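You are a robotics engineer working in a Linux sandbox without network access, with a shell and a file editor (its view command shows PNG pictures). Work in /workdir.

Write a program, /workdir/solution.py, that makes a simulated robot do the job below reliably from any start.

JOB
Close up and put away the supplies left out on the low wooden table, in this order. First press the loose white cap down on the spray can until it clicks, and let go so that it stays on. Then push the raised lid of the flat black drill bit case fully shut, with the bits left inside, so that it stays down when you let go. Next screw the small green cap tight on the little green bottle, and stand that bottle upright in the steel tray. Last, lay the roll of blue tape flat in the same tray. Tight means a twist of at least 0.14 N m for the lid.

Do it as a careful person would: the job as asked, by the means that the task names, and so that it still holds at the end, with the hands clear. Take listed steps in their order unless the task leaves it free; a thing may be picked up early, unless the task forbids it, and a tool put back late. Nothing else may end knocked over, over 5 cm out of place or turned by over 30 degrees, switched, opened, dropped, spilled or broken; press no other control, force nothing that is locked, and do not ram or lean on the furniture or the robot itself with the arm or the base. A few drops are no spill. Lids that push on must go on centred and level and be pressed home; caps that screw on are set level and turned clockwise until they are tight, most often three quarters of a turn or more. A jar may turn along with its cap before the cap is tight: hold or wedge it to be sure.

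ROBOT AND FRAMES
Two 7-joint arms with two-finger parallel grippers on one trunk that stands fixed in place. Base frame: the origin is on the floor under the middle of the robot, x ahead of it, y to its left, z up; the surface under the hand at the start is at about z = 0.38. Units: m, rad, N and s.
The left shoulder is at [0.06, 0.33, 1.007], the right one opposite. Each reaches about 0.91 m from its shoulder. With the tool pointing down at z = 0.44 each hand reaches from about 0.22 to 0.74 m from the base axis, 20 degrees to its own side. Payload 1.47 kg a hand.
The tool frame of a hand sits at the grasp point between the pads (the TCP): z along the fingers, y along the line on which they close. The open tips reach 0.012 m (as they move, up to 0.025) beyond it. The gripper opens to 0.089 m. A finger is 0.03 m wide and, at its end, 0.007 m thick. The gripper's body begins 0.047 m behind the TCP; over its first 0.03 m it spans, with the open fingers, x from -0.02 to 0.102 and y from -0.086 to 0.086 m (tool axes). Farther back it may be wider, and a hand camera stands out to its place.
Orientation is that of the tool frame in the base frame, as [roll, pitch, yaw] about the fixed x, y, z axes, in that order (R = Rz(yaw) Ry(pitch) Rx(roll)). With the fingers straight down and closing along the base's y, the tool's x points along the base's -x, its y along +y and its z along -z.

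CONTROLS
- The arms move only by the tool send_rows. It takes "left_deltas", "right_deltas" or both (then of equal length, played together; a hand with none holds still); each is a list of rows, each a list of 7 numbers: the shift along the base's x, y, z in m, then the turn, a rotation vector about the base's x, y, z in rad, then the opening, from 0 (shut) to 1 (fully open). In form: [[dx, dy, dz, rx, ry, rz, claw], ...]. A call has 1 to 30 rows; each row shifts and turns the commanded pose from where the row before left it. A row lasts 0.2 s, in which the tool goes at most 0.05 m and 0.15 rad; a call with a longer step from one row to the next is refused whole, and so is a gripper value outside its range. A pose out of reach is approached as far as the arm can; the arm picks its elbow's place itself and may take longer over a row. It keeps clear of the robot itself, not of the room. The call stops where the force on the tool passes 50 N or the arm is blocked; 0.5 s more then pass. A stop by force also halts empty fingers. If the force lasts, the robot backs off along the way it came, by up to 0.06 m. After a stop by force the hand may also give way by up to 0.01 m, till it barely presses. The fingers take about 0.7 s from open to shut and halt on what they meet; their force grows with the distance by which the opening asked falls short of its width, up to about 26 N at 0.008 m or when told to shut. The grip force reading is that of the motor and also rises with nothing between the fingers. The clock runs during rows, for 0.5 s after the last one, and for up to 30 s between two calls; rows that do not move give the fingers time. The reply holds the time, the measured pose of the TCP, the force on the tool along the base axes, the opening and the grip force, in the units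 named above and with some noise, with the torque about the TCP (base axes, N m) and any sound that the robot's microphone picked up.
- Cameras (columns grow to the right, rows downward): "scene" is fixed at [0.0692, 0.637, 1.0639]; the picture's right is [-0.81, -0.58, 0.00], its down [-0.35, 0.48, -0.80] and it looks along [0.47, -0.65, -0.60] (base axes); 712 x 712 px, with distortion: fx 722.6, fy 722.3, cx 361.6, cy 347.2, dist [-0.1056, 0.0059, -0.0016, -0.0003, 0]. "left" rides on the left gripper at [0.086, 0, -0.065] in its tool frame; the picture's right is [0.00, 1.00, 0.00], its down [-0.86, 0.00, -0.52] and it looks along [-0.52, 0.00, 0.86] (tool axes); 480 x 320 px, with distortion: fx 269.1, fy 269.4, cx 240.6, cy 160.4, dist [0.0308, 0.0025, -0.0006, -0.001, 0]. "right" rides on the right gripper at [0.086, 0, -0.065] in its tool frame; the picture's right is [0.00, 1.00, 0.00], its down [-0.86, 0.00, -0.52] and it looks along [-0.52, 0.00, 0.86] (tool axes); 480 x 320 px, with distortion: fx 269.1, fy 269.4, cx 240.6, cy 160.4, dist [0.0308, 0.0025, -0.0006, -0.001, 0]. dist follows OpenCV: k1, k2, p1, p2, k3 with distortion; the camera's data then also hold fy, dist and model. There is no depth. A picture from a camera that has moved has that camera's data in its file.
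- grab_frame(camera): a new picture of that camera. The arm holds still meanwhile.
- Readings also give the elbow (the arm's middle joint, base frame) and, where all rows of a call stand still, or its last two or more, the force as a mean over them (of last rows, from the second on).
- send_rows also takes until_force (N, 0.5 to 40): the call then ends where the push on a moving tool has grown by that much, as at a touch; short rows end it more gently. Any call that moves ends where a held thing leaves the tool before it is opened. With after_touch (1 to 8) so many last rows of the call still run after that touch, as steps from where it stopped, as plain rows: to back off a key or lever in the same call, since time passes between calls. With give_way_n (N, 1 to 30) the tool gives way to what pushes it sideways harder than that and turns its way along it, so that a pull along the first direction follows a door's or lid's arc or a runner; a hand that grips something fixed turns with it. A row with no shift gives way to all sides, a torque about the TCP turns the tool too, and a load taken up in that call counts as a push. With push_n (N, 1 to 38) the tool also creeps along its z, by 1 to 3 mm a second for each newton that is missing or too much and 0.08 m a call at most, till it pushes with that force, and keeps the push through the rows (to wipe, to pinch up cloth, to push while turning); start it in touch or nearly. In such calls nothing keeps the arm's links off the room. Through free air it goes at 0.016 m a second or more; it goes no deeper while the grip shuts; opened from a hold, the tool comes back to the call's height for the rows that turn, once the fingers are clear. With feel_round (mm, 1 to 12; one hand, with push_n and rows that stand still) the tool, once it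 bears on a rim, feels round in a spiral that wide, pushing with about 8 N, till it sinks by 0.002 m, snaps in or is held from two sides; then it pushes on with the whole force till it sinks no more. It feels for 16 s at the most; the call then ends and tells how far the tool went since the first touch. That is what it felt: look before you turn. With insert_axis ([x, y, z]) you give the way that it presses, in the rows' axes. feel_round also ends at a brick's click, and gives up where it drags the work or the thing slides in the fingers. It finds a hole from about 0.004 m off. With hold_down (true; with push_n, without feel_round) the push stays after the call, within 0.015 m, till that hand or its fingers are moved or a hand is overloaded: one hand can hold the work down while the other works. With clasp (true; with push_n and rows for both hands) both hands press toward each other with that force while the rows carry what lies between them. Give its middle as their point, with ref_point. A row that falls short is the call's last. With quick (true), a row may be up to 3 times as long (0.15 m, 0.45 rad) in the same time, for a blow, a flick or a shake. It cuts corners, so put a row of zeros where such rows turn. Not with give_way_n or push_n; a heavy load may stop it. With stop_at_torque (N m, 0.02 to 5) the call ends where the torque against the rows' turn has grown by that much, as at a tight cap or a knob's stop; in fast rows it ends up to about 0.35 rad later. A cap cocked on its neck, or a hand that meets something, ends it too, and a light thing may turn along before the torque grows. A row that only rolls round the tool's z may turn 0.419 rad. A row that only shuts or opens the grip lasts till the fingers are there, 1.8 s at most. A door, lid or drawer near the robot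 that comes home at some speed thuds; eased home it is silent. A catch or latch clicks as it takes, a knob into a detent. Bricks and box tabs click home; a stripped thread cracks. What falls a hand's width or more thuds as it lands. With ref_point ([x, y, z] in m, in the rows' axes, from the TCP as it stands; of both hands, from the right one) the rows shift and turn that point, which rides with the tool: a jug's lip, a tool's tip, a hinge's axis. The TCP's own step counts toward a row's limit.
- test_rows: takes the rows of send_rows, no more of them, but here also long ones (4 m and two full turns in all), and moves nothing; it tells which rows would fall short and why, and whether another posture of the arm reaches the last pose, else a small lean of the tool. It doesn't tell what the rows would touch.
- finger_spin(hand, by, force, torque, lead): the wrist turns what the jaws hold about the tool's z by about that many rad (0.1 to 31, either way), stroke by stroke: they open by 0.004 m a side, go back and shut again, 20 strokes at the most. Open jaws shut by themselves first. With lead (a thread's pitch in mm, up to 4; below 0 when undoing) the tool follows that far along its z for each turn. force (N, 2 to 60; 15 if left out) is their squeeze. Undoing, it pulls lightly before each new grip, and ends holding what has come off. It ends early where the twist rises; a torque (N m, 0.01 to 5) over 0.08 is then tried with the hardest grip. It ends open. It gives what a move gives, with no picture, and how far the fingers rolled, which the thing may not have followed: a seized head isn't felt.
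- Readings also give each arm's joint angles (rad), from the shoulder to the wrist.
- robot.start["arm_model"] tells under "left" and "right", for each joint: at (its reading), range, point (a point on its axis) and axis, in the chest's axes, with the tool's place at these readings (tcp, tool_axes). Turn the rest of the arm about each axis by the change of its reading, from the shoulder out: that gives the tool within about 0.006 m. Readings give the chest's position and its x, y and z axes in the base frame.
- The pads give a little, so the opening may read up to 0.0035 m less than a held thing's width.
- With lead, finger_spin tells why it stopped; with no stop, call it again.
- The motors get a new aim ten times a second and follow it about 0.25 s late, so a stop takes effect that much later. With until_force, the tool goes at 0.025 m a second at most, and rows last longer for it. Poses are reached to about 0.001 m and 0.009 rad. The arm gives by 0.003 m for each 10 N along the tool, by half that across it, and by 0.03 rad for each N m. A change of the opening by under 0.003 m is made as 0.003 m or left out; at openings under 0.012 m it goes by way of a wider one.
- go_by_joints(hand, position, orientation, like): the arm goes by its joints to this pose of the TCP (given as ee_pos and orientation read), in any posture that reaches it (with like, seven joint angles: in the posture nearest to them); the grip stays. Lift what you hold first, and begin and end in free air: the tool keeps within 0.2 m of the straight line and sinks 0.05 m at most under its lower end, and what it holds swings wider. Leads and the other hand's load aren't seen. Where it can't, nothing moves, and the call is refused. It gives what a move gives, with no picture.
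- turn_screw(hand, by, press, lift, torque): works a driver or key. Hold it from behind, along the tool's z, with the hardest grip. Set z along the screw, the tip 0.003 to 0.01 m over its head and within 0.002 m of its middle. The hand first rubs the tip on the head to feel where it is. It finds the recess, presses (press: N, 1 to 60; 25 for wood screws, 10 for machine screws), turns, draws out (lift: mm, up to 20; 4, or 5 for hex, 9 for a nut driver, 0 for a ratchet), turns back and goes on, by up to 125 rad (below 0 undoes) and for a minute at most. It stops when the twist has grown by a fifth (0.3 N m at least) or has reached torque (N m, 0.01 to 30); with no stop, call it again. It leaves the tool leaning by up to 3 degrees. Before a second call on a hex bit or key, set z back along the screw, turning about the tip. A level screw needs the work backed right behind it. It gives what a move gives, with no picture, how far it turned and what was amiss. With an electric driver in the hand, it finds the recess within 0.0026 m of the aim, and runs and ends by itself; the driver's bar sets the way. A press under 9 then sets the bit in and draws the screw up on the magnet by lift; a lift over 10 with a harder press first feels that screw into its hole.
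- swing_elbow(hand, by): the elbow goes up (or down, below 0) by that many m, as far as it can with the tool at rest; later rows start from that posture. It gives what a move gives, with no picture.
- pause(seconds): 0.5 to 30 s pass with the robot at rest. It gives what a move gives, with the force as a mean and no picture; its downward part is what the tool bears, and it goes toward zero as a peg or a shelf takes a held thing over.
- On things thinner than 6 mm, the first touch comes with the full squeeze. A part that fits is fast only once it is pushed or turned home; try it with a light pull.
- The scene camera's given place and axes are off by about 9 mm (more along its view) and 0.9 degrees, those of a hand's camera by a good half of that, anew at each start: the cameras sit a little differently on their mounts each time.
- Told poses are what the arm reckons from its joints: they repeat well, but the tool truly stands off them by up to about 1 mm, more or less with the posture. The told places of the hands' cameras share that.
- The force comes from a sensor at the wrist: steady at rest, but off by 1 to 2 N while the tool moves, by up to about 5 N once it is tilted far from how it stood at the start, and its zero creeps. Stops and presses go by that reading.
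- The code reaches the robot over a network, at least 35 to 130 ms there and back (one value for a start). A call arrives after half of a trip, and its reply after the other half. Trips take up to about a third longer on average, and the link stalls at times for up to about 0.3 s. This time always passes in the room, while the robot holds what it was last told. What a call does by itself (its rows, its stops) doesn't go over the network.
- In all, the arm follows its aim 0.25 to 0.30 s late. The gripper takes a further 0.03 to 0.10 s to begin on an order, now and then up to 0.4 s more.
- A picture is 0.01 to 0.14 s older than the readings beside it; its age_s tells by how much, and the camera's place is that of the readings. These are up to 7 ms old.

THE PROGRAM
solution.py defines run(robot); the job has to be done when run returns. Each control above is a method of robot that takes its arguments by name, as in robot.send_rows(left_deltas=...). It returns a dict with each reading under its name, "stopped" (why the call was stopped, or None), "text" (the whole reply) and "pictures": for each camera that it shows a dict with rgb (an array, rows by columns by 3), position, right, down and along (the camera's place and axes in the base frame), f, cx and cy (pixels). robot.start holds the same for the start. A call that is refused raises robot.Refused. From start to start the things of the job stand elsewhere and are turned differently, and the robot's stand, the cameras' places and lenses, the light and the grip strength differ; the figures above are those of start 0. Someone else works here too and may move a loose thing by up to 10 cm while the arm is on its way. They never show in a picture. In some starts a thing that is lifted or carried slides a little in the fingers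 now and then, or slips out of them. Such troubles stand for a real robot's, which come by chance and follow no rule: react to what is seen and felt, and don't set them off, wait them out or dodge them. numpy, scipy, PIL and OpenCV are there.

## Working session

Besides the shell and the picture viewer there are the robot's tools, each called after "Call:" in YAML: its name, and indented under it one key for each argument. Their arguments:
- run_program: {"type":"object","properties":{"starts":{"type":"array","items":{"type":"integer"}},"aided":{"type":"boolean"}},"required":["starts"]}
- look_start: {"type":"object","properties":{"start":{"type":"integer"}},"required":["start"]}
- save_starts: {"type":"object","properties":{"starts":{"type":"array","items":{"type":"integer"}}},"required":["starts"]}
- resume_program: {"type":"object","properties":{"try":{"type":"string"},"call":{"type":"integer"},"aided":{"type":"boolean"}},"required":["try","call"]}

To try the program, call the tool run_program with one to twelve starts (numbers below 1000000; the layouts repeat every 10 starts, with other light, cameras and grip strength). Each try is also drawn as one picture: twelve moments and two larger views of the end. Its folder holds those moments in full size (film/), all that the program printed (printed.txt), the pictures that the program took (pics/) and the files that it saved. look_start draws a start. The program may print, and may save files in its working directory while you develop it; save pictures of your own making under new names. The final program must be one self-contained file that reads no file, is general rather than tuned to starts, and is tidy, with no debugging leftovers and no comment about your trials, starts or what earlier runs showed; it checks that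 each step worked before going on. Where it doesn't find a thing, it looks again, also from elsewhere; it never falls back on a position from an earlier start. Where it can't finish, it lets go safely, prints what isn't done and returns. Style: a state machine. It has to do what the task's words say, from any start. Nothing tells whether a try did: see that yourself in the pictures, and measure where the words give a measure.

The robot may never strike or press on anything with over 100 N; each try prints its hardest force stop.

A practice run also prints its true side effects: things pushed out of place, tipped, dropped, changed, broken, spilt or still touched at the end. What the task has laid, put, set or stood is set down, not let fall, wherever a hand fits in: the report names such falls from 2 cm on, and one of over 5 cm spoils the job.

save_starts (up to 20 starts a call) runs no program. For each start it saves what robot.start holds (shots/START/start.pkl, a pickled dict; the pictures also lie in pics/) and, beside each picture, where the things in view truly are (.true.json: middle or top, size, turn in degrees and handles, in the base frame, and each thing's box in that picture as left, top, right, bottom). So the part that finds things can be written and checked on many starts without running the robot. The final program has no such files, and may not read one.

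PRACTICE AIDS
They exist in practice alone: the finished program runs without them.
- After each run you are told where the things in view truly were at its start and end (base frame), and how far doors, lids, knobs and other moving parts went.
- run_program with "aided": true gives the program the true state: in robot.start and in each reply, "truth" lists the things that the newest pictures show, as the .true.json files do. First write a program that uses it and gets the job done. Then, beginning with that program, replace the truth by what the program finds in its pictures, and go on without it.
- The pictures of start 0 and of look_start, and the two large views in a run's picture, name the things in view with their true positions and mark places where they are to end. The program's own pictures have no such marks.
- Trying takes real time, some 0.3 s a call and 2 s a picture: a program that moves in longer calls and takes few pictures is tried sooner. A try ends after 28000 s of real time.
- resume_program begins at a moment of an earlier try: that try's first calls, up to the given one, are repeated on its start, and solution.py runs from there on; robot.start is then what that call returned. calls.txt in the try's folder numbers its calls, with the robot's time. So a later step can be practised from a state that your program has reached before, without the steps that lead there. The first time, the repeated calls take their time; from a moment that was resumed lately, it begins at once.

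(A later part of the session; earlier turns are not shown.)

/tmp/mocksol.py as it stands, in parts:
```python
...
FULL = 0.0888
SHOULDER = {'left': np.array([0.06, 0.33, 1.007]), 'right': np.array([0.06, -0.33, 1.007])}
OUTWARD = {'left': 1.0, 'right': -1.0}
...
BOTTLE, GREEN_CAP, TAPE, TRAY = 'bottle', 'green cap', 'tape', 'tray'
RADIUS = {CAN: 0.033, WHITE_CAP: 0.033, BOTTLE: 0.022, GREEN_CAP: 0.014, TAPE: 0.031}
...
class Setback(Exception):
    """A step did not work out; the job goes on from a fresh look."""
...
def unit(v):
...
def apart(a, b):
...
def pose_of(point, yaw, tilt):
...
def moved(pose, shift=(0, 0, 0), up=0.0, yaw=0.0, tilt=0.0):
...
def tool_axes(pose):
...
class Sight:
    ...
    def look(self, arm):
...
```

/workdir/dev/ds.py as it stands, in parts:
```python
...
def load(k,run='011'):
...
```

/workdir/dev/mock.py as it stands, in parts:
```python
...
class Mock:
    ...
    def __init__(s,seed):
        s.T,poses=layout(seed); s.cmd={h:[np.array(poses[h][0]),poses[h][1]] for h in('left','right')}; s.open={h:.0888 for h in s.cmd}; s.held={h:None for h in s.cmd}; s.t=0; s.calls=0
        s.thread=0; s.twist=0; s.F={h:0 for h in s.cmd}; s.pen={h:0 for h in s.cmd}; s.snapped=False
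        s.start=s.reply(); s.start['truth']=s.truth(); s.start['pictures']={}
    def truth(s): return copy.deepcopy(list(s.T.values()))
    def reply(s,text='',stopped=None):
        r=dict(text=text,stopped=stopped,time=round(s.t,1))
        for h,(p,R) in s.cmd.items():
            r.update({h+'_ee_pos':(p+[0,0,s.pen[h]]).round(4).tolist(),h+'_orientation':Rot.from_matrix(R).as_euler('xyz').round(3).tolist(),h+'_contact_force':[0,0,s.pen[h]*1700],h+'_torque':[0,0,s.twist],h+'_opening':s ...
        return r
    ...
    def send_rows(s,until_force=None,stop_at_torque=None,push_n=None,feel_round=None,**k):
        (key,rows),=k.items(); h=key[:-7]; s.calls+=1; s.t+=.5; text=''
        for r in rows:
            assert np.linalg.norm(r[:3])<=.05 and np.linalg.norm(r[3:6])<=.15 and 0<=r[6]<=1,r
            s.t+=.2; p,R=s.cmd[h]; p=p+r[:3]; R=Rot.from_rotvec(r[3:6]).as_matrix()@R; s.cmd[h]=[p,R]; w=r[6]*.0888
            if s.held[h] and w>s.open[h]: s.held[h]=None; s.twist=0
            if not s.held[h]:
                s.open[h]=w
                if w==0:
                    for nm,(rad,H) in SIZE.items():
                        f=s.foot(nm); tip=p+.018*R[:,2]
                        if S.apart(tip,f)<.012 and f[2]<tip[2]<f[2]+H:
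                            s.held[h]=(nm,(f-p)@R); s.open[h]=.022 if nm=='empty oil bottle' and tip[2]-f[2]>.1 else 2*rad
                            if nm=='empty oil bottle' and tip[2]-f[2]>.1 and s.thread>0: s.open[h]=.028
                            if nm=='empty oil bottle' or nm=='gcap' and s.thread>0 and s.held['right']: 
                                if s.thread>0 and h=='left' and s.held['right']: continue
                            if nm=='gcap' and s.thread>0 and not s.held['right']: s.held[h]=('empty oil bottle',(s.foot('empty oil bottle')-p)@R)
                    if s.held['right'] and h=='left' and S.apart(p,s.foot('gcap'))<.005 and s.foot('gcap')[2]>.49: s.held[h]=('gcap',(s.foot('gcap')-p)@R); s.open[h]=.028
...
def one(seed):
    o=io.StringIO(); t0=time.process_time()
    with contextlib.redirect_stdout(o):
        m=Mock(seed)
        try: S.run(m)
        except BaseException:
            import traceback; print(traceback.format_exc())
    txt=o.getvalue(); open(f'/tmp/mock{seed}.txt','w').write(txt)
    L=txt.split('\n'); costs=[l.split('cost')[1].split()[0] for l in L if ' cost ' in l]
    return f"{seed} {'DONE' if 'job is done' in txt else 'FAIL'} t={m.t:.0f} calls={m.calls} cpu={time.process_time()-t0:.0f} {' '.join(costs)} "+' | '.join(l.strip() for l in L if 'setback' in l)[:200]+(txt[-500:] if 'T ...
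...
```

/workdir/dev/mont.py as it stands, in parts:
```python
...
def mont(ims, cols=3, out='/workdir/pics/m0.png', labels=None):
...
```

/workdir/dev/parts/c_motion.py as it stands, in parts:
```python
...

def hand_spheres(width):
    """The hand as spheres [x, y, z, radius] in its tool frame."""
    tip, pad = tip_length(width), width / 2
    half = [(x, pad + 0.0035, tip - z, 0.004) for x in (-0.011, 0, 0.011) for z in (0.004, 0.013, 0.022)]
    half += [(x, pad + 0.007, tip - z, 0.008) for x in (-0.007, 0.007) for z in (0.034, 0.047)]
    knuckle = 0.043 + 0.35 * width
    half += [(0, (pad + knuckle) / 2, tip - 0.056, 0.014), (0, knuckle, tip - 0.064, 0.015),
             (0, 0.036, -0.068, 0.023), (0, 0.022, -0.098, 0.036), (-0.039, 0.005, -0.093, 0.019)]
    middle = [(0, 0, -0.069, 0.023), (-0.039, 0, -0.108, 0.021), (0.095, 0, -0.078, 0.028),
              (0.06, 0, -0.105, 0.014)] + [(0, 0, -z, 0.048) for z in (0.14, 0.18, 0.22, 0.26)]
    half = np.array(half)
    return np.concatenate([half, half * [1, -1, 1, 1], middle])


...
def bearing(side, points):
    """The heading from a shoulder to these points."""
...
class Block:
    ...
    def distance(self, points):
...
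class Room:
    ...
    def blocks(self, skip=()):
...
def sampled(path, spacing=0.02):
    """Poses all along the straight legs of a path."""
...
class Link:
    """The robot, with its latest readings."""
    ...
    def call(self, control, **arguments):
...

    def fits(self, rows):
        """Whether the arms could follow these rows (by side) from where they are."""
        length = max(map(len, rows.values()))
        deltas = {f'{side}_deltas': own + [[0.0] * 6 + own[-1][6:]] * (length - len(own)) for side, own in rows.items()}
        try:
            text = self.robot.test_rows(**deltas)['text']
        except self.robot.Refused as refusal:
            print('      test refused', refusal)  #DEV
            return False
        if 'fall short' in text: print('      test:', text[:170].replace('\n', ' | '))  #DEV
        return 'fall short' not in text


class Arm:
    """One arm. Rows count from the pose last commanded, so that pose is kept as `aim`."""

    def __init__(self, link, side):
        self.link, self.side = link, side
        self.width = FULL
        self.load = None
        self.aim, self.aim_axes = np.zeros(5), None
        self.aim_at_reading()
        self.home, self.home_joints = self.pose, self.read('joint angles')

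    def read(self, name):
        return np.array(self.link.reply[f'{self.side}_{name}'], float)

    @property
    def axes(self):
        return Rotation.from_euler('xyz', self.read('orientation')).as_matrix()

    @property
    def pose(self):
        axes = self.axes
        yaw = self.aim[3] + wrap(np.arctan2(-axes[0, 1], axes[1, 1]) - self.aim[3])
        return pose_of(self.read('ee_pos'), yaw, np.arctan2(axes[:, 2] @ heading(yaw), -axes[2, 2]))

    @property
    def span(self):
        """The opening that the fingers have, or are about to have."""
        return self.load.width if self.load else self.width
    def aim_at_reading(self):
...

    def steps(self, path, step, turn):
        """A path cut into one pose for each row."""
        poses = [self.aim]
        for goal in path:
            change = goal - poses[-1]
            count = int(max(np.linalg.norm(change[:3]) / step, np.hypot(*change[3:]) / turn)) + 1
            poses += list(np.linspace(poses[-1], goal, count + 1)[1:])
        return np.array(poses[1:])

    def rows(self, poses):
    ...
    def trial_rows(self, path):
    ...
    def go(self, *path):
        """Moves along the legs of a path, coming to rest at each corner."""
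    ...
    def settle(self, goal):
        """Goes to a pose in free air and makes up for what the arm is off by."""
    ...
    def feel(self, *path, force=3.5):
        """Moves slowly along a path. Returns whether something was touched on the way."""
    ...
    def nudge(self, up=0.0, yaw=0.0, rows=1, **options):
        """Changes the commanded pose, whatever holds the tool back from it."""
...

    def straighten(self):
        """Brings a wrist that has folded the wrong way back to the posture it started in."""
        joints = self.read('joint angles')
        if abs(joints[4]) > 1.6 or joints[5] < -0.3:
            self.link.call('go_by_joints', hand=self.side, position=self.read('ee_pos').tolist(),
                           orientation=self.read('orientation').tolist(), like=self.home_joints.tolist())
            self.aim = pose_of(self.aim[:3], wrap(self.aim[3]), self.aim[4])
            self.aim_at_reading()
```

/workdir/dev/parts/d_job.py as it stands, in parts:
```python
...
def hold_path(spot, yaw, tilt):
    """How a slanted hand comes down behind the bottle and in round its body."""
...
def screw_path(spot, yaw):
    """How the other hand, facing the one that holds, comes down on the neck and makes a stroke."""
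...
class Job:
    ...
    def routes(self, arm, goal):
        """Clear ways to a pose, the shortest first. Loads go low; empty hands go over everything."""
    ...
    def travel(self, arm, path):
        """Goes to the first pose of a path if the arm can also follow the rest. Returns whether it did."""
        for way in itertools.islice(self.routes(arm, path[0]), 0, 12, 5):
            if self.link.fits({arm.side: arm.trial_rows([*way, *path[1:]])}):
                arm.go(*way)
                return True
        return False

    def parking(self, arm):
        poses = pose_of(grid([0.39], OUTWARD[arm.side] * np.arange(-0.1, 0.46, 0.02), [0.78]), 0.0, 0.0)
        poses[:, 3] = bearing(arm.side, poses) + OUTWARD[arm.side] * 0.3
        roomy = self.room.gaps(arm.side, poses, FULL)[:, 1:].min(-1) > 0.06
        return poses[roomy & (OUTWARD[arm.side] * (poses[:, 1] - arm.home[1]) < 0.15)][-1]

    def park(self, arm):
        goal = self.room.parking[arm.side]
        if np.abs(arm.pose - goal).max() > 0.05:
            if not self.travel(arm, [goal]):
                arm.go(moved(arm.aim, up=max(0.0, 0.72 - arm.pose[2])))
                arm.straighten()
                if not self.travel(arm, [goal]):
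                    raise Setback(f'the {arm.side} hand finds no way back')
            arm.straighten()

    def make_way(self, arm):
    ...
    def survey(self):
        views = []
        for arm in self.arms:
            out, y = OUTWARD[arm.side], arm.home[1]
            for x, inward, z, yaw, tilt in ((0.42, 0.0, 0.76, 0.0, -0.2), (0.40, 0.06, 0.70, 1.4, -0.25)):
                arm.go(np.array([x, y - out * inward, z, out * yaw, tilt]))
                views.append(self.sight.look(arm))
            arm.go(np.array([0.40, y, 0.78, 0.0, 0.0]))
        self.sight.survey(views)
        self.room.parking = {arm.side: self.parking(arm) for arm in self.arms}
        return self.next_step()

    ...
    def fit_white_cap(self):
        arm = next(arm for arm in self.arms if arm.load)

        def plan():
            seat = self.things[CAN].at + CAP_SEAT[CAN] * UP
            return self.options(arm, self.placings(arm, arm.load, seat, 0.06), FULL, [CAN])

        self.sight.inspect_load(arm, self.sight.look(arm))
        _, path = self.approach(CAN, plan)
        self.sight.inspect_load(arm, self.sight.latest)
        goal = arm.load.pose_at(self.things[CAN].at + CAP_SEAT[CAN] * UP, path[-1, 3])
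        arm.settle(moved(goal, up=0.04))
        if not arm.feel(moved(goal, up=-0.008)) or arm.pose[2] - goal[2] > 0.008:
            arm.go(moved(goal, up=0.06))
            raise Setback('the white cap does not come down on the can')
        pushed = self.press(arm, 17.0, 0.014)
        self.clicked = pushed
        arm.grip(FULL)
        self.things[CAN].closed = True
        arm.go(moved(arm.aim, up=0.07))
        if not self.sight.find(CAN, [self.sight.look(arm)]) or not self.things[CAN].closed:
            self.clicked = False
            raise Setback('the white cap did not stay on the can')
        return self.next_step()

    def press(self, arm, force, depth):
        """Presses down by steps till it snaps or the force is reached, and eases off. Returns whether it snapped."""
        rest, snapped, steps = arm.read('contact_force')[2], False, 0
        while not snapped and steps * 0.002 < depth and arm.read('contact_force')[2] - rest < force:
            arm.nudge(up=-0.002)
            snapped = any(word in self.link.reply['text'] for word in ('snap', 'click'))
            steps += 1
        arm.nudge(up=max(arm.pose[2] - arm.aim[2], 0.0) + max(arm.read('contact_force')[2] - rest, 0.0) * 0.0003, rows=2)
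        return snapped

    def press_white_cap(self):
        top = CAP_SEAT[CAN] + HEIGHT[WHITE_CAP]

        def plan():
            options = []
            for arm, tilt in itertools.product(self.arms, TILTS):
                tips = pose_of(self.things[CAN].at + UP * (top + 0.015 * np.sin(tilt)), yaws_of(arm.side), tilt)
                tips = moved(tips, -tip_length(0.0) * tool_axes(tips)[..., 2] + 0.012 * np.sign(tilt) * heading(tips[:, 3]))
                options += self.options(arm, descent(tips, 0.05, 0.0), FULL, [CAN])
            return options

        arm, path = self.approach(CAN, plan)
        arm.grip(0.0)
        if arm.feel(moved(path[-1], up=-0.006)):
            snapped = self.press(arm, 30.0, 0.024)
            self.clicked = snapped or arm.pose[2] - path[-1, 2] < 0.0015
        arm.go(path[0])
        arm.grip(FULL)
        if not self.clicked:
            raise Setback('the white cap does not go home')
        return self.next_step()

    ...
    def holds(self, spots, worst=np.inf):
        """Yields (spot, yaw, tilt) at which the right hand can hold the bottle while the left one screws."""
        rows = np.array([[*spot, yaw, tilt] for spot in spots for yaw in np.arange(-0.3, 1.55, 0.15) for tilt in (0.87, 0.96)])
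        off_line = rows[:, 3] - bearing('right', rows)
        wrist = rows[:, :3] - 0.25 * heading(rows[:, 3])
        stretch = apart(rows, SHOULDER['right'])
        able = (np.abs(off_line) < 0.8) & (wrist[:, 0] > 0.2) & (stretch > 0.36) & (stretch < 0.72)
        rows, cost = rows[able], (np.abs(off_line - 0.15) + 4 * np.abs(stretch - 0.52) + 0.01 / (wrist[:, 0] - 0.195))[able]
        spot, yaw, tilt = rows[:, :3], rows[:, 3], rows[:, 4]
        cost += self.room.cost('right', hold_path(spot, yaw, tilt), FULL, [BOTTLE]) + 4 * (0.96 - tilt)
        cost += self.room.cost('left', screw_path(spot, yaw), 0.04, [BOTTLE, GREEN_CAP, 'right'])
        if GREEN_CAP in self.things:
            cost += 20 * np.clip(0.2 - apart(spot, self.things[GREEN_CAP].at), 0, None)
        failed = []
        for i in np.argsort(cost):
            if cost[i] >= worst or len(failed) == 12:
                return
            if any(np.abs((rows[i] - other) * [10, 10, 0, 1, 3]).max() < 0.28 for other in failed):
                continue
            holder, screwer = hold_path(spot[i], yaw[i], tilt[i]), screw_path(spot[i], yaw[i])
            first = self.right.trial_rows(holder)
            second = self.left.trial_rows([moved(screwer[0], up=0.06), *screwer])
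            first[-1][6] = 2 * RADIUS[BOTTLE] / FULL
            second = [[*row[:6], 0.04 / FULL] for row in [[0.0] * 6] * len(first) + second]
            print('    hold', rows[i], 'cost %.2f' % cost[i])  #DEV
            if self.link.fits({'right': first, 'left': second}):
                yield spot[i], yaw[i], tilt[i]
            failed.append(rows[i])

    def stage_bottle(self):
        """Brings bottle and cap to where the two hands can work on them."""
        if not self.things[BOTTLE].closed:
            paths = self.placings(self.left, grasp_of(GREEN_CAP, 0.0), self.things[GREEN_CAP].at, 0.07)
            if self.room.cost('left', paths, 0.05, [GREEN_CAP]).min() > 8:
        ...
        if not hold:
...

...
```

```bash
cd /workdir/dev; python3 - <<'E'
p='parts/c_motion.py'; s=open(p).read()
s=s.replace('''class Arm:
    """One arm.''','''class Chain:
    """An arm's joints. Like the robot, it follows a path with the least motion of the joints."""

    def __init__(self, model, chest):
        self.rest, self.limits = np.array(model['at']), np.array(model['range']).T
        self.points, self.axes = np.add(model['point'], chest), unit(np.array(model['axis']))
        self.tcp, self.tool = np.add(model['tcp'], chest), np.array(model['tool_axes']).T

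    def forward(self, joints):
        turn, shift, points, axes = np.eye(3), np.zeros(3), [], []
        for point, axis, own in zip(self.points, self.axes,
                                    Rotation.from_rotvec((joints - self.rest)[:, None] * self.axes).as_matrix()):
            points.append(turn @ point + shift)
            axes.append(turn @ axis)
            shift, turn = shift + turn @ (point - own @ point), turn @ own
        return turn @ self.tcp + shift, turn @ self.tool, np.array(points), np.array(axes)

    def margins(self, joints):
        return np.minimum(joints - self.limits[0], self.limits[1] - joints)

    def follow(self, joints, poses, margin):
        """The joints at the last pose and the forearm's line at each; None if a joint nears its end."""
        needed, forearms = np.minimum(margin, self.margins(joints) - 0.02), []
        for goal, goal_axes in zip(poses[:, :3], tool_axes(poses)):
            tcp, tool, points, axes = self.forward(joints)
            error = np.append(goal - tcp, 0.3 * Rotation.from_matrix(goal_axes @ tool.T).as_rotvec())
            jacobian = np.hstack([np.cross(axes, tcp - points), 0.3 * axes])
            step = jacobian @ np.linalg.solve(jacobian.T @ jacobian + 1e-4 * np.eye(6), error)
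            joints = joints + step
            if (self.margins(joints) < needed).any() or np.abs(step).max() > 0.5:
                return None
            forearms.append(np.linspace(points[4] - axes[4] * ((points[4] - points[3]) @ axes[4]), points[4], 4))
        return joints, np.array(forearms)


class Arm:
    """One arm.''')
s=s.replace("""        self.aim_at_reading()
        self.home, self.home_joints = self.pose, self.read('joint angles')
""","""        self.chain = Chain(link.reply['arm_model'][side], link.reply['chest position'])
        self.aim_at_reading()
        self.home = self.pose
        if self.read('joint angles')[6] > 0:
            self.aim[3] += OUTWARD[side] * 2 * np.pi
""")
s=s.replace("""    def steps(self, path, step, turn):""","""    def can_follow(self, path, room, margin=0.08):
        \"\"\"Whether the joints have room along a path, and the forearm keeps off everything.\"\"\"
        followed = self.chain.follow(self.read('joint angles'), sampled([self.aim, *path], 0.01), margin)
        if followed is None:
            return False
        gaps = np.min([(block.distance(followed[1]) - FOREARM).min(-1) for block in room.blocks()], 0)
        return gaps.min() > min(0.01, gaps[0] - 0.003)

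    def steps(self, path, step, turn):""")
i=s.index("\n    def straighten")
s=s[:i]
s=s.replace("def hand_spheres(width):","FOREARM = np.array([0.075, 0.06, 0.055, 0.055])\n\n\ndef hand_spheres(width):")
open(p,'w').write(s)

p='parts/d_job.py'; s=open(p).read()
s=s.replace("""        for way in itertools.islice(self.routes(arm, path[0]), 0, 12, 5):
            if self.link.fits({arm.side: arm.trial_rows([*way, *path[1:]])}):
""","""        for way in itertools.islice(self.routes(arm, path[0]), 0, 22, 3):
            whole = [*way, *path[1:]]
            if arm.can_follow(whole, self.room) and self.link.fits({arm.side: arm.trial_rows(whole)}):
""")
s=s.replace("OUTWARD[arm.side] * 0.3\n","OUTWARD[arm.side] * 0.55\n")
s=s.replace("""        if np.abs(arm.pose - goal).max() > 0.05:
            if not self.travel(arm, [goal]):
                arm.go(moved(arm.aim, up=max(0.0, 0.72 - arm.pose[2])))
                arm.straighten()
                if not self.travel(arm, [goal]):
                    raise Setback(f'the {arm.side} hand finds no way back')
            arm.straighten()
""","""        if np.abs(arm.pose - goal).max() > 0.05 and not self.travel(arm, [goal]):
            arm.go(moved(arm.aim, up=max(0.0, 0.72 - arm.pose[2]), tilt=-arm.aim[4]))
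            if not self.travel(arm, [goal]):
                raise Setback(f'the {arm.side} hand finds no way back')
""")
old=s[s.index("        rows = np.array([[*spot, yaw, tilt] for spot in spots"):s.index("    def stage_bottle")]
new='''        rows = np.array([[*spot, bearing('right', spot) + off_line, tilt] for spot in spots
                         for off_line in (-0.9, -0.75, -0.6, -0.45, -0.3) for tilt in (0.87, 0.96)])
        spot, yaw, tilt = rows[:, :3], rows[:, 3], rows[:, 4]
        cost = 4 * np.abs(apart(spot, SHOULDER['right']) - 0.52) + np.abs(yaw - bearing('right', spot) + 0.5) + 4 * (0.96 - tilt)
        cost += self.room.cost('right', hold_path(spot, yaw, tilt), FULL, [BOTTLE])
        cost += self.room.cost('left', screw_path(spot, yaw), 0.04, [BOTTLE, GREEN_CAP, 'right'])
        if GREEN_CAP in self.things:
            cost += 20 * np.clip(0.2 - apart(spot, self.things[GREEN_CAP].at), 0, None)
        for i in np.argsort(cost)[:150]:
            if cost[i] >= worst:
                return
            holder, screwer = hold_path(spot[i], yaw[i], tilt[i]), screw_path(spot[i], yaw[i])
            screwer = [moved(screwer[0], up=0.06), *screwer]
            if self.right.can_follow(holder, self.room, 0.15) and self.left.can_follow(screwer, self.room):
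                first = self.right.trial_rows(holder)
                first[-1][6] = 2 * RADIUS[BOTTLE] / FULL
                second = [[*row[:6], 0.04 / FULL] for row in [[0.0] * 6] * len(first) + self.left.trial_rows(screwer)]
                print('    hold', rows[i], 'cost %.2f' % cost[i], 'rank', (cost < cost[i]).sum())  #DEV
                if self.link.fits({'right': first, 'left': second}):
                    yield spot[i], yaw[i], tilt[i]

'''
s=s.replace(old,new)
old=s[s.index("            out, y = OUTWARD[arm.side], arm.home[1]"):s.index("        self.sight.survey(views)\n        self.room.parking")]
new='''            out, y = OUTWARD[arm.side], arm.home[1]
            for x, inward, z, twist, tilt in ((0.40, 0.06, 0.70, 1.6, -0.25), (0.42, 0.0, 0.76, 0.4, -0.2)):
                point = np.array([x, y - out * inward, z])
                arm.go(pose_of(point, bearing(arm.side, point) + out * twist, tilt))
                views.append(self.sight.look(arm))
'''
s=s.replace(old,new)
# sounds and easing off
s=s.replace("""        arm.settle(moved(goal, up=0.04))
        if not arm.feel(moved(goal, up=-0.008)) or arm.pose[2] - goal[2] > 0.008:
            arm.go(moved(goal, up=0.06))
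            raise Setback('the white cap does not come down on the can')
        pushed = self.press(arm, 17.0, 0.014)
        self.clicked = pushed
""","""        arm.settle(moved(goal, up=0.04))
        if not arm.feel(moved(goal, up=-0.008)) or arm.pose[2] - goal[2] > 0.008:
            arm.go(moved(goal, up=0.06))
            raise Setback('the white cap does not come down on the can')
        self.clicked = self.press(arm, 17.0, 0.014)
""")
old=s[s.index("        rest, snapped, steps = arm.read"):s.index("    def press_white_cap")]
new='''        rest, start = arm.read('contact_force')[2], arm.aim[2]
        while not self.link.snapped and start - arm.aim[2] < depth and arm.read('contact_force')[2] - rest < force:
            arm.nudge(up=-0.002)
        snapped = self.link.snapped
        arm.nudge(up=max(arm.pose[2] - arm.aim[2], 0.0), rows=2)
        return snapped

'''
s=s.replace(old,new)
open(p,'w').write(s)
p='parts/c_motion.py'; s=open(p).read()
s=s.replace("""    def fits(self, rows):""","""    @property
    def snapped(self):
        \"\"\"Whether the last call was heard to snap something home.\"\"\"
        return any(word in self.reply['text'] for word in ('snap', 'click'))

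    def fits(self, rows):""")
open(p,'w').write(s)

# mock with joints
p='mock.py'; s=open(p).read()
s=s.replace("s.thread=0; s.twist=0;","s.model=pickle.load(open(f'/workdir/shots/{seed%10}/start.pkl','rb'))['arm_model']; s.chain={h:S.Chain(s.model[h],[0,0,1.007]) for h in s.cmd}; s.q={h:s.chain[h].rest.copy() for h in s.cmd}; s.cmd={h:[s.chain[h].tcp,np.diag([-1,1,-1.])] for h in s.cmd}\n        s.thread=0; s.twist=0;")
s=s.replace("s.start['pictures']={}","s.start['pictures']={}; s.start['arm_model']=s.model; s.start['chest position']=[0,0,1.007]")
s=s.replace("h+'_joint angles':[0]*7","h+'_joint angles':s.q[h].round(3).tolist()")
s=s.replace("s.cmd[h]=[p,R]; w=r[6]*.0888","""s.cmd[h]=[p,R]; w=r[6]*.0888
            c=s.chain[h]
            for fr in (.25,.33,.5,1,1):
                x,Q,P,A=c.forward(s.q[h]); e=np.append(p-x,.3*Rot.from_matrix(R@Q.T).as_rotvec())*fr; J=np.hstack([np.cross(A,x-P),.3*A])
                s.q[h]=s.q[h]+J@np.linalg.solve(J.T@J+1e-4*np.eye(6),e)
            if c.margins(s.q[h]).min()<0: print('  LIMIT setback',h,s.q[h]); s.q[h]=np.clip(s.q[h],*c.limits)""")
s=s.replace("""costs=[l.split('cost')[1].split()[0] for l in L if ' cost ' in l]""","""costs=[l.split('cost')[1].split()[0]+('r'+l.split()[-1] if 'rank' in l else '') for l in L if ' cost ' in l]""")
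open(p,'w').write(s)
E
python3 -c "
import pickle
s=pickle.load(open('/workdir/shots/0/start.pkl','rb')); print(list(s))"
OMP_NUM_THREADS=1 timeout 550 python3 mock.py 0 10
```

```text
['stopped', 'text', 'time', 'left_ee_pos', 'left_orientation', 'left_contact_force', 'left_torque', 'left_opening', 'left_finger_force', 'left_joint angles', 'left_elbow', 'right_ee_pos', 'right_orientation', 'right_contact_force', 'right_torque', 'right_opening', 'right_finger_force', 'right_joint angles', 'right_elbow', 'chest position', 'chest axes', 'pictures', 'arm_model']
0 DONE t=208 calls=140 cpu=8 1.01 0.67 0.59 1.04r7 0.84 0.61 1.04r0 0.51 0.00 10.81 10.91 7.62 7.34 LIMIT setback right [ 0.9868  0.3088 -0.6522  2.3831  0.3941  0.7395 -3.0729] | setback: there is no room to hold the bottle | LIMIT setback right [ 1.1499  0.3796 -0.8027  2.3747  0.5505  0.7642 -3.0
1 DONE t=201 calls=133 cpu=7 1.23 0.71 0.56 2.49r3 2.30 1.19 2.49r0 0.56 0.00 10.93 10.73 8.08 7.89 
2 DONE t=188 calls=131 cpu=6 0.62 0.16 0.64 1.42r0 0.91 0.97 1.01 0.54 1.42r0 0.64 0.00 10.78 10.60 7.58 7.82 7.25 
3 DONE t=206 calls=137 cpu=10 0.99 1.02 0.31 0.38 1.06r0 1.29 0.88 1.06r0 0.60 0.00 11.34 11.15 13.62 13.17 
4 DONE t=190 calls=131 cpu=7 1.73 1.10 0.65 2.60r0 1.13 0.79 2.60r0 0.57 0.00 11.41 11.14 8.54 7.88 
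5 DONE t=200 calls=135 cpu=7 1.13 0.58 1.87 2.30r0 1.26 0.95 2.30r0 0.55 0.00 11.02 10.79 8.42 7.81 
6 DONE t=193 calls=132 cpu=7 1.33 0.33 0.68 2.10r0 1.34 0.92 2.10r0 0.52 0.00 11.02 10.98 7.89 7.60 
7 FAIL t=184 calls=124 cpu=9 1.00 0.51 0.41 1.24r0 2.00 2.01 2.12 2.37 2.48 2.49 2.51 1.27 1.24r0 0.57 0.00 10.74 10.51 setback: the right hand finds no way back | setback: the right hand finds no way back | setback: the right hand finds no way back | setback: the right hand finds no way back | setback: the right hand 
8 DONE t=191 calls=132 cpu=5 1.11 0.78 1.28 1.99r0 2.76 2.05 1.99r0 0.90 0.00 11.07 10.85 7.92 7.70 
9 DONE t=199 calls=131 cpu=7 1.22 0.78 0.55 2.22r9 0.77 0.47 2.22r2 0.55 0.00 10.99 11.00 7.57 7.47 
```

```bash
cd /workdir/dev; grep -n -B14 -m1 "no way back" /tmp/mock7.txt | sed -e 's/F \[[^]]*\] Tz [-0-9.]* //' | cut -c1-140;  grep -n -B5 -m1 "no room" /tmp/mock0.txt | sed -e 's/F \[[^]]*\] Tz [-0-9.]* //' | cut -c1-140; for k in 0 1 2 3 4 5 6 7 8 9 10 11 12; do python3 -c "
import pickle,numpy as np
s=pickle.load(open('/workdir/shots/$k/start.pkl','rb')); print($k,s['left_ee_pos'],np.round(s['left_joint angles'],1),s['right_ee_pos'],np.round(s['right_joint angles'],1))"; done
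```

```text
150-    in hand bottle change [-0.     -0.0001 -0.0001] tilt 0
151-    try tray right cost 10.51 [0.3765 0.0401 0.515  0.6    0.    ]
152-    r 170.3 [0.46, -0.004, 0.5559] yaw 0.45 tilt 0.00 o 0.028 q [1.0, 1.6, -0.8, 1.0, -2.0, -0.9, -0.3] 
153-    r 171.6 [0.3765, 0.0401, 0.5559] yaw 0.60 tilt 0.00 o 0.028 q [1.2, 1.4, -0.7, 1.3, -2.1, -0.8, -0.4] 
154-    r 172.3 [0.3765, 0.0401, 0.5549] yaw 0.60 tilt 0.00 o 0.028 q [1.2, 1.4, -0.7, 1.3, -2.1, -0.8, -0.4] 
155-    truth bottle [np.float64(0.37649992277388367), np.float64(0.040055585595931746), np.float64(0.4880000000000001)] tilt 0
156-    truth green cap [np.float64(0.37649992277388367), np.float64(0.040055585595931746), np.float64(0.5480000000000002)] tilt 0
157-    in hand bottle change [ 0.     -0.0001 -0.0001] tilt 0
158-    r 174.6 [0.3765, 0.0401, 0.5149] yaw 0.60 tilt 0.00 o 0.028 q [1.2, 1.6, -0.7, 1.2, -2.0, -0.8, -0.4] stopped
159-    r 175.3 [0.3765, 0.0401, 0.5149] yaw 0.60 tilt 0.00 o 0.035 q [1.2, 1.5, -0.7, 1.2, -2.0, -0.8, -0.4] 
160-    r 176.2 [0.3765, 0.0401, 0.5849] yaw 0.60 tilt 0.00 o 0.035 q [1.2, 1.4, -0.7, 1.4, -2.1, -0.8, -0.4] 
161-    r 176.9 [0.3765, 0.0401, 0.5849] yaw 0.60 tilt 0.00 o 0.0888 q [1.2, 1.4, -0.7, 1.4, -2.1, -0.8, -0.4] 
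162-stow tape
163-    r 178.2 [0.3765, 0.0401, 0.72] yaw 0.60 tilt 0.00 o 0.0888 q [1.4, 1.1, -0.9, 1.5, -2.2, -1.0, -0.4] 
164:  setback: the right hand finds no way back
45-    l 57.6 [0.5085, 0.01, 0.5199] yaw -0.00 tilt 0.00 o 0.0 q [0.2, 1.3, 0.4, 1.6, -0.9, 0.5, -2.0] 
46-    l 58.3 [0.5085, 0.01, 0.5199] yaw -0.00 tilt 0.00 o 0.0888 q [0.2, 1.3, 0.4, 1.6, -0.9, 0.5, -2.0] 
47-stage bottle
48-    l 59.6 [0.5085, 0.01, 0.6401] yaw -0.00 tilt 0.00 o 0.0888 q [0.1, 1.0, 0.6, 1.8, -0.8, 0.6, -2.0] 
49-    l 62.5 [0.39, 0.44, 0.7801] yaw 0.87 tilt 0.00 o 0.0888 q [-1.1, -0.0, 0.8, 2.7, 0.0, 0.5, -2.6] 
50:  setback: there is no room to hold the bottle
0 [0.5915, 0.2908, 0.7997] [-0.6  0.6  0.7  2.  -0.5  0.8 -2.7] [0.3375, -0.1987, 0.7793] [ 1.1 -0.2 -0.8  2.8 -0.3  0.4 -2.5]
1 [0.5498, 0.2135, 0.7452] [-0.5  0.6  0.7  2.1 -0.7  0.7 -2.5] [0.5214, -0.2054, 0.7009] [-0.3  0.6  0.5  2.2 -0.6  0.5 -2.4]
2 [0.5127, 0.2461, 0.7634] [-0.8  0.6  1.   2.2 -0.8  0.7 -2.4] [0.4964, -0.2067, 0.7291] [-0.4  0.5  0.7  2.3 -0.6  0.5 -2.4]
3 [0.4226, 0.1887, 0.7598] [-0.2  0.2  0.6  2.5 -0.3  0.4 -2.6] [0.4851, -0.1623, 0.7242] [-0.2  0.5  0.5  2.3 -0.5  0.5 -2.4]
4 [0.4717, 0.2438, 0.7766] [-0.6  0.3  0.8  2.4 -0.4  0.6 -2.6] [0.4283, -0.1737, 0.7148] [-0.1  0.4  0.4  2.5 -0.4  0.3 -2.4]
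5 [0.3748, 0.272, 0.7239] [-0.9  0.3  0.9  2.7 -0.8  0.3 -2.4] [0.4443, -0.1282, 0.7236] [ 0.1  0.4  0.4  2.4 -0.4  0.4 -2.4]
6 [0.603, 0.2435, 0.799] [-0.4  0.6  0.7  1.9 -0.5  0.8 -2.7] [0.4322, -0.1664, 0.754] [-0.3  0.3  0.6  2.5 -0.4  0.5 -2.4]
7 [0.5262, 0.2687, 0.7289] [-0.7  0.6  0.8  2.2 -0.8  0.6 -2.4] [0.4543, -0.0896, 0.7012] [ 0.3  0.5  0.3  2.2 -0.3  0.4 -2.3]
8 [0.462, 0.0257, 0.7981] [ 0.2  0.4  0.5  2.1 -0.3  0.7 -2.3] [0.3925, -0.4259, 0.7574] [ 0.2  0.1 -0.5  2.7  0.1  0.4  2.8]
9 [0.6118, 0.1911, 0.767] [-0.3  0.7  0.6  1.8 -0.6  0.8 -2.5] [0.4764, -0.2257, 0.7588] [-0.6  0.4  0.8  2.4 -0.6  0.6 -2.5]
10 [0.5896, 0.2384, 0.7852] [-0.5  0.6  0.7  1.9 -0.6  0.8 -2.6] [0.4021, -0.2302, 0.7579] [-1.1  0.5  1.3  2.6 -0.9  0.6 -2.2]
11 [0.6357, 0.1815, 0.7817] [-0.3  0.8  0.6  1.7 -0.6  0.9 -2.5] [0.4575, -0.1971, 0.7822] [-0.6  0.3  0.9  2.4 -0.4  0.6 -2.5]
12 [0.4135, 0.2089, 0.6948] [-0.1  0.4  0.3  2.6 -0.5  0.2 -2.4] [0.5699, -0.1678, 0.7028] [-0.2  0.8  0.5  1.9 -0.6  0.6 -2.4]
```

```bash
cd /workdir/dev; python3 - <<'E'
p='parts/c_motion.py'; s=open(p).read()
old=s[s.index("    def forward(self, joints):"):s.index("class Arm:")]
new='''    def forward(self, joints):
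        """The TCP, the tool's axes, and a point on each joint's axis with its direction."""
        turn, shift, points, axes = np.eye(3), np.zeros(3), [], []
        turns = Rotation.from_rotvec((joints - self.rest)[:, None] * self.axes).as_matrix()
        for point, axis, own in zip(self.points, self.axes, turns):
            points.append(turn @ point + shift)
            axes.append(turn @ axis)
            shift, turn = shift + turn @ (point - own @ point), turn @ own
        return turn @ self.tcp + shift, turn @ self.tool, np.array(points), np.array(axes)

    def spheres(self, joints, hand):
        """The forearm, and a hand on it, as spheres [x, y, z, radius]."""
        tcp, tool, points, axes = self.forward(joints)
        forearm = np.linspace(points[4] - axes[4] * ((points[4] - points[3]) @ axes[4]), points[4], 4)
        return np.concatenate([np.column_stack([forearm, [0.075, 0.06, 0.055, 0.055]]),
                               np.column_stack([tcp + hand[:, :3] @ tool.T, hand[:, 3]])])

    def margins(self, joints):
        return np.minimum(joints - self.limits[0], self.limits[1] - joints)

    def follow(self, joints, poses, margin=0.0):
        """The joints at each pose of a path; None if one of them comes too near its end."""
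        needed, trail = np.minimum(margin, self.margins(joints) - 0.02), [joints]
        for goal, goal_axes in zip(poses[:, :3], tool_axes(poses)):
            tcp, tool, points, axes = self.forward(trail[-1])
            error = np.append(goal - tcp, 0.3 * Rotation.from_matrix(goal_axes @ tool.T).as_rotvec())
            jacobian = np.hstack([np.cross(axes, tcp - points), 0.3 * axes])
            step = jacobian @ np.linalg.solve(jacobian.T @ jacobian + 1e-4 * np.eye(6), error)
            trail.append(trail[-1] + step)
            if (self.margins(trail[-1]) < needed).any() or np.abs(step).max() > 0.6:
                return None
        return np.array(trail)


'''
s=s.replace(old,new)
s=s.replace("FOREARM = np.array([0.075, 0.06, 0.055, 0.055])\n\n\n","")
old=s[s.index("    def can_follow"):s.index("    def steps(self")]
new='''    def keeps_clear(self, trail, blocks, hand=np.empty((0, 4))):
        """Whether the forearm, and the hand if one is given, keep off the blocks along a trail of joints."""
        spheres = np.array([self.chain.spheres(joints, hand) for joints in trail])
        gaps = np.array([(block.distance(spheres[..., :3]) - spheres[..., 3]).min(-1) for block in blocks])
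        return bool((gaps.min(1) > np.minimum(0.015, gaps[:, 0] - 0.003)).all())

    def trail(self, path, room, margin=0.08):
        """The joints along a path, if they have room there and the forearm keeps clear."""
        trail = self.chain.follow(self.read('joint angles'), sampled([self.aim, *path], 0.01), margin)
        return trail if trail is not None and self.keeps_clear(trail[::3], room.blocks()) else None

    def easy_posture(self, pose):
        """The joints for a pose near the body with the elbow up and the wrist straight."""
        out, ahead = OUTWARD[self.side], bearing(self.side, pose)
        joints = np.array([-out * ahead - 0.5, 0.0, 0.5, 2.7, 0.0, 0.45, out * (pose[3] - ahead) - 3.1])
        return self.chain.follow(joints, np.tile(pose, (6, 1)))[-1]

    def swing(self, pose, joints):
        """Goes by the joints into this posture."""
        self.link.call('go_by_joints', hand=self.side, position=pose[:3].tolist(), like=joints.tolist(),
                       orientation=Rotation.from_matrix(tool_axes(pose)).as_euler('xyz').tolist())
        self.aim = pose
        self.aim_at_reading()

'''
s=s.replace(old,new)
open(p,'w').write(s)
E
cat parts/a_head.py parts/c_motion.py parts/z_dev.py > /workdir/solution.py; cat >> /workdir/solution.py <<'E'
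def run(robot):
    import sys; sys.stdout=open("log.txt","w",buffering=1)
    link=Link(robot); L,R=Arm(link,'left'),Arm(link,'right')
    L.go(np.array([.39,.36,.78,0.4,0]))
    p=np.array([0.39,R.home[1],0.78]); P=pose_of(p,bearing('right',p)-0.55,0.0)
    q=R.easy_posture(P); print('want',q); R.swing(P,q); print(link.reply['text'][-300:])
    R.go(moved(R.aim,up=0.01))
    P2=np.array([.38,.04,.72,.6,0.]); q=R.chain.follow(np.array([1.4,1.1,-.9,1.5,-2.2,-1.,-.4]),np.tile(P2,(8,1)))[-1]; print('want',q); R.swing(P2,q)
    q0=R.read('joint angles'); q=R.easy_posture(P); print('want',q)
    for j in np.linspace(q0,q,7): print(R.chain.forward(j)[0], R.chain.forward(j)[1][:,2])
    R.swing(P,q)
E
```

```text
(no output)
```

Call:
run_program:
  starts: [8]
  aided: true

```text
start 8: the program ran to its end; ended at 18 s after 5 calls; force stops 0; side effects: none; picture: runs/016_start8/film.png
truly, at the start (base frame, m): spray can middle [0.598, -0.285, 0.469], turned -28.0 degrees; drill bit case lid middle [0.545, -0.19, 0.428], turned to 100.0 degrees (shut 0.0, open 120.0); empty oil bottle middle [0.726, -0.116, 0.444], turned 1.0 degrees; bolt dish top [0.361, -0.234, 0.384], turned 147.0 degrees; insulating tape middle [0.395, -0.079, 0.389], turned -22.0 degrees; lid middle [0.28, -0.37, 0.406], turned -90.0 degrees; box bolt middle [0.372, -0.291, 0.39], turned 112.0 degrees; box bolt middle [0.331, -0.263, 0.39], turned 112.0 degrees; parts tray middle [0.361, -0.234, 0.392], turned 147.0 degrees; lid middle [0.57, 0.05, 0.388], turned -90.0 degrees; job sheet middle [0.556, -0.065, 0.381], its own corners [[0.511, 0.014, 0.38], [0.466, -0.081, 0.381], [0.6, -0.143, 0.38], [0.645, -0.048, 0.38]], 100% lying open
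truly, at the end (base frame, m): spray can middle [0.598, -0.285, 0.469], turned -28.0 degrees; drill bit case lid middle [0.545, -0.19, 0.428], turned to 100.0 degrees (shut 0.0, open 120.0); empty oil bottle middle [0.726, -0.116, 0.444], turned 1.0 degrees; bolt dish top [0.361, -0.234, 0.384], turned 147.0 degrees; insulating tape middle [0.395, -0.079, 0.389], turned -22.0 degrees; lid middle [0.28, -0.37, 0.406], turned -90.0 degrees; box bolt middle [0.372, -0.291, 0.39], turned 112.0 degrees; parts tray middle [0.361, -0.234, 0.392], turned 147.0 degrees
truly, parts that move: drill bit case lid turns from 0 (shut) to 120 (open) degrees: 100 at the start, 100 to 100 on the way, 100 at the end
```

```bash
cd /workdir; cat runs/016_start8/log.txt | cut -c1-260; cd runs/016_start8/film; ls; python3 - <<'E'
import cv2,glob,sys
sys.path.insert(0,'/workdir/dev')
from mont import mont
fs=sorted(glob.glob('*.png'))[:12]
mont([cv2.resize(cv2.imread(f),(300,300)) for f in fs],4,labels=fs)
E
```

```text
    l 2.4 [0.3917, 0.3593, 0.7843] yaw 0.40 tilt 0.01 F [1.9, -3.2, 7.8] Tz 0.05 o 0.086 q [-0.3, -0.1, 0.2, 2.7, 0.0, 0.5, -2.8]
want [-0.7814 -0.0176  0.5014  2.7037  0.0193  0.4534 -2.6061]
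    r 9.2 [0.3903, -0.4256, 0.7802] yaw -0.83 tilt 0.00 F [0.2, -0.3, -0.3] Tz 0.02 o 0.0888 q [-0.0, -0.0, -0.2, 2.7, -0.0, 0.4, -2.6]
right_torque: [0.05, 0.04, 0.02]
right_opening: 0.0888
right_finger_force: 0.1
right_joint angles: [-0.033, -0.017, -0.25, 2.705, -0.002, 0.45, -2.592]
right_elbow: [0.105, -0.345, 1.301]
chest position: [0.0, -0.0, 1.007]
chest axes: [[1.0, 0.0, 0.0001], [0.0, 1.0, 0.0002], [-0.0001, -0.0002, 1.0]]
    r 10.2 [0.3899, -0.4264, 0.7899] yaw -0.83 tilt 0.01 F [0.2, 0.0, -0.6] Tz 0.01 o 0.0888 q [-0.0, -0.0, -0.2, 2.7, -0.0, 0.5, -2.6]
want [ 1.356   1.1007 -0.8931  1.5081 -2.1823 -1.0128 -0.4033]
    r 14.4 [0.3794, 0.0399, 0.7201] yaw 0.60 tilt 0.01 F [0.4, 0.0, -0.1] Tz 0.0 o 0.0888 q [1.4, 1.1, -0.9, 1.5, -2.2, -1.0, -0.4]
want [-0.7814 -0.0176  0.5014  2.7037  0.0193  0.4534 -2.6061]
[0.38   0.0401 0.7201] [ 0.0054 -0.0038 -1.    ]
[0.4676 0.0402 0.7302] [ 0.11    0.3716 -0.9218]
[ 0.5735 -0.0257  0.7702] [ 0.3919  0.4264 -0.8152]
[ 0.6319 -0.1535  0.802 ] [ 0.552   0.2334 -0.8005]
[ 0.6097 -0.289   0.8109] [ 0.4876  0.018  -0.8729]
[ 0.5186 -0.3856  0.8005] [ 0.2654 -0.0717 -0.9615]
[ 0.39   -0.4259  0.78  ] [-0. -0. -1.]
    r 17.8 [0.3893, -0.4262, 0.7801] yaw -0.84 tilt 0.00 F [0.3, -0.2, -0.1] Tz 0.0 o 0.0888 q [-0.6, -0.0, 0.3, 2.7, 0.0, 0.5, -2.6]
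00_0s.png
01_0s.png
02_9s.png
03_9s.png
04_9s.png
05_9s.png
06_14s.png
07_14s.png
08_14s.png
09_14s.png
10_18s.png
11_18s.png
```

```bash
cd /workdir/dev; cat parts/a_head.py parts/c_motion.py parts/z_dev.py > /workdir/solution.py; cat >> /workdir/solution.py <<'E'
def run(robot):
    import sys; sys.stdout=open("log.txt","w",buffering=1)
    link=Link(robot); L,R=Arm(link,'left'),Arm(link,'right')
    for A in (L,R):
        p=np.array([0.42,A.home[1],0.72]); P=pose_of(p,bearing(A.side,p)+OUTWARD[A.side]*0.9,-0.2)
        A.go(P)
        link.call('swing_elbow',hand=A.side,by=0.2); print(A.read('elbow'))
        link.call('swing_elbow',hand=A.side,by=0.2); print(A.read('elbow'))
        A.go(moved(P,up=0.01))
        p=np.array([0.39,A.home[1],0.78]); P=pose_of(p,bearing(A.side,p)+OUTWARD[A.side]*0.55,0.0)
        A.go(P)
E
```

```text
(no output)
```

Call:
run_program:
  starts: [0,10]
  aided: true

```text
start 0: the program ran to its end; ended at 13 s after 10 calls; force stops 0; side effects: none; picture: runs/017_start0/film.png
truly, at the start (base frame, m): spray can middle [0.383, -0.396, 0.469], turned 67.0 degrees; drill bit case lid middle [0.545, 0.01, 0.428], turned to 100.0 degrees (shut 0.0, open 120.0); empty oil bottle middle [0.7, 0.169, 0.444], turned -156.0 degrees; bolt dish top [0.311, 0.009, 0.384], turned -5.0 degrees; insulating tape middle [0.409, 0.137, 0.389], turned -175.0 degrees; lid middle [0.28, -0.17, 0.406], turned -90.0 degrees; lid middle [0.57, 0.25, 0.388], turned -90.0 degrees; parts tray middle [0.311, 0.009, 0.392], turned -5.0 degrees; job sheet middle [0.556, 0.136, 0.381], its own corners [[0.511, 0.214, 0.38], [0.466, 0.119, 0.381], [0.6, 0.057, 0.38], [0.645, 0.152, 0.38]], 100% lying open
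truly, at the end (base frame, m): spray can middle [0.383, -0.396, 0.469], turned 67.0 degrees; drill bit case lid middle [0.545, 0.01, 0.428], turned to 100.0 degrees (shut 0.0, open 120.0); empty oil bottle middle [0.7, 0.169, 0.444], turned -156.0 degrees; bolt dish top [0.311, 0.009, 0.384], turned -5.0 degrees; insulating tape middle [0.409, 0.137, 0.389], turned -175.0 degrees; lid middle [0.28, -0.17, 0.406], turned -90.0 degrees; lid middle [0.57, 0.25, 0.388], turned -90.0 degrees
truly, parts that move: drill bit case lid turns from 0 (shut) to 120 (open) degrees: 100 at the start, 100 to 100 on the way, 100 at the end

start 10: the program ran to its end; ended at 13 s after 10 calls; force stops 0; side effects: none; picture: runs/017_start10/film.png
truly, at the start (base frame, m): spray can middle [0.383, -0.396, 0.469], turned 67.0 degrees; drill bit case lid middle [0.545, 0.01, 0.428], turned to 100.0 degrees (shut 0.0, open 120.0); empty oil bottle middle [0.7, 0.169, 0.444], turned -156.0 degrees; bolt dish top [0.311, 0.009, 0.384], turned -5.0 degrees; insulating tape middle [0.409, 0.137, 0.389], turned -175.0 degrees; lid middle [0.57, 0.25, 0.388], turned -90.0 degrees; job sheet middle [0.556, 0.135, 0.381], its own corners [[0.511, 0.214, 0.38], [0.466, 0.119, 0.381], [0.6, 0.057, 0.38], [0.645, 0.152, 0.38]], 100% lying open
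truly, at the end (base frame, m): spray can middle [0.383, -0.396, 0.469], turned 67.0 degrees; drill bit case lid middle [0.545, 0.01, 0.428], turned to 100.0 degrees (shut 0.0, open 120.0); empty oil bottle middle [0.7, 0.169, 0.444], turned -156.0 degrees; bolt dish top [0.311, 0.009, 0.384], turned -5.0 degrees; insulating tape middle [0.409, 0.137, 0.389], turned -175.0 degrees; lid middle [0.28, -0.17, 0.406], turned -90.0 degrees; seat lock hook middle [0.35, 0.64, 0.724], slid to -0.0 (shut 0.0, open 0.012); lid middle [0.57, 0.25, 0.388], turned -90.0 degrees; job sheet middle [0.556, 0.135, 0.381], its own corners [[0.511, 0.214, 0.38], [0.466, 0.119, 0.381], [0.6, 0.057, 0.38], [0.645, 0.152, 0.38]], 100% lying open; box bolt middle [0.274, 0.051, 0.39], turned 31.0 degrees
truly, parts that move: drill bit case lid turns from 0 (shut) to 120 (open) degrees: 100 at the start, 100 to 100 on the way, 100 at the end; seat lock hook slides from 0 (shut) to 12 (open) mm: -0 at the start, -0 to -0 on the way, -0 at the end
```

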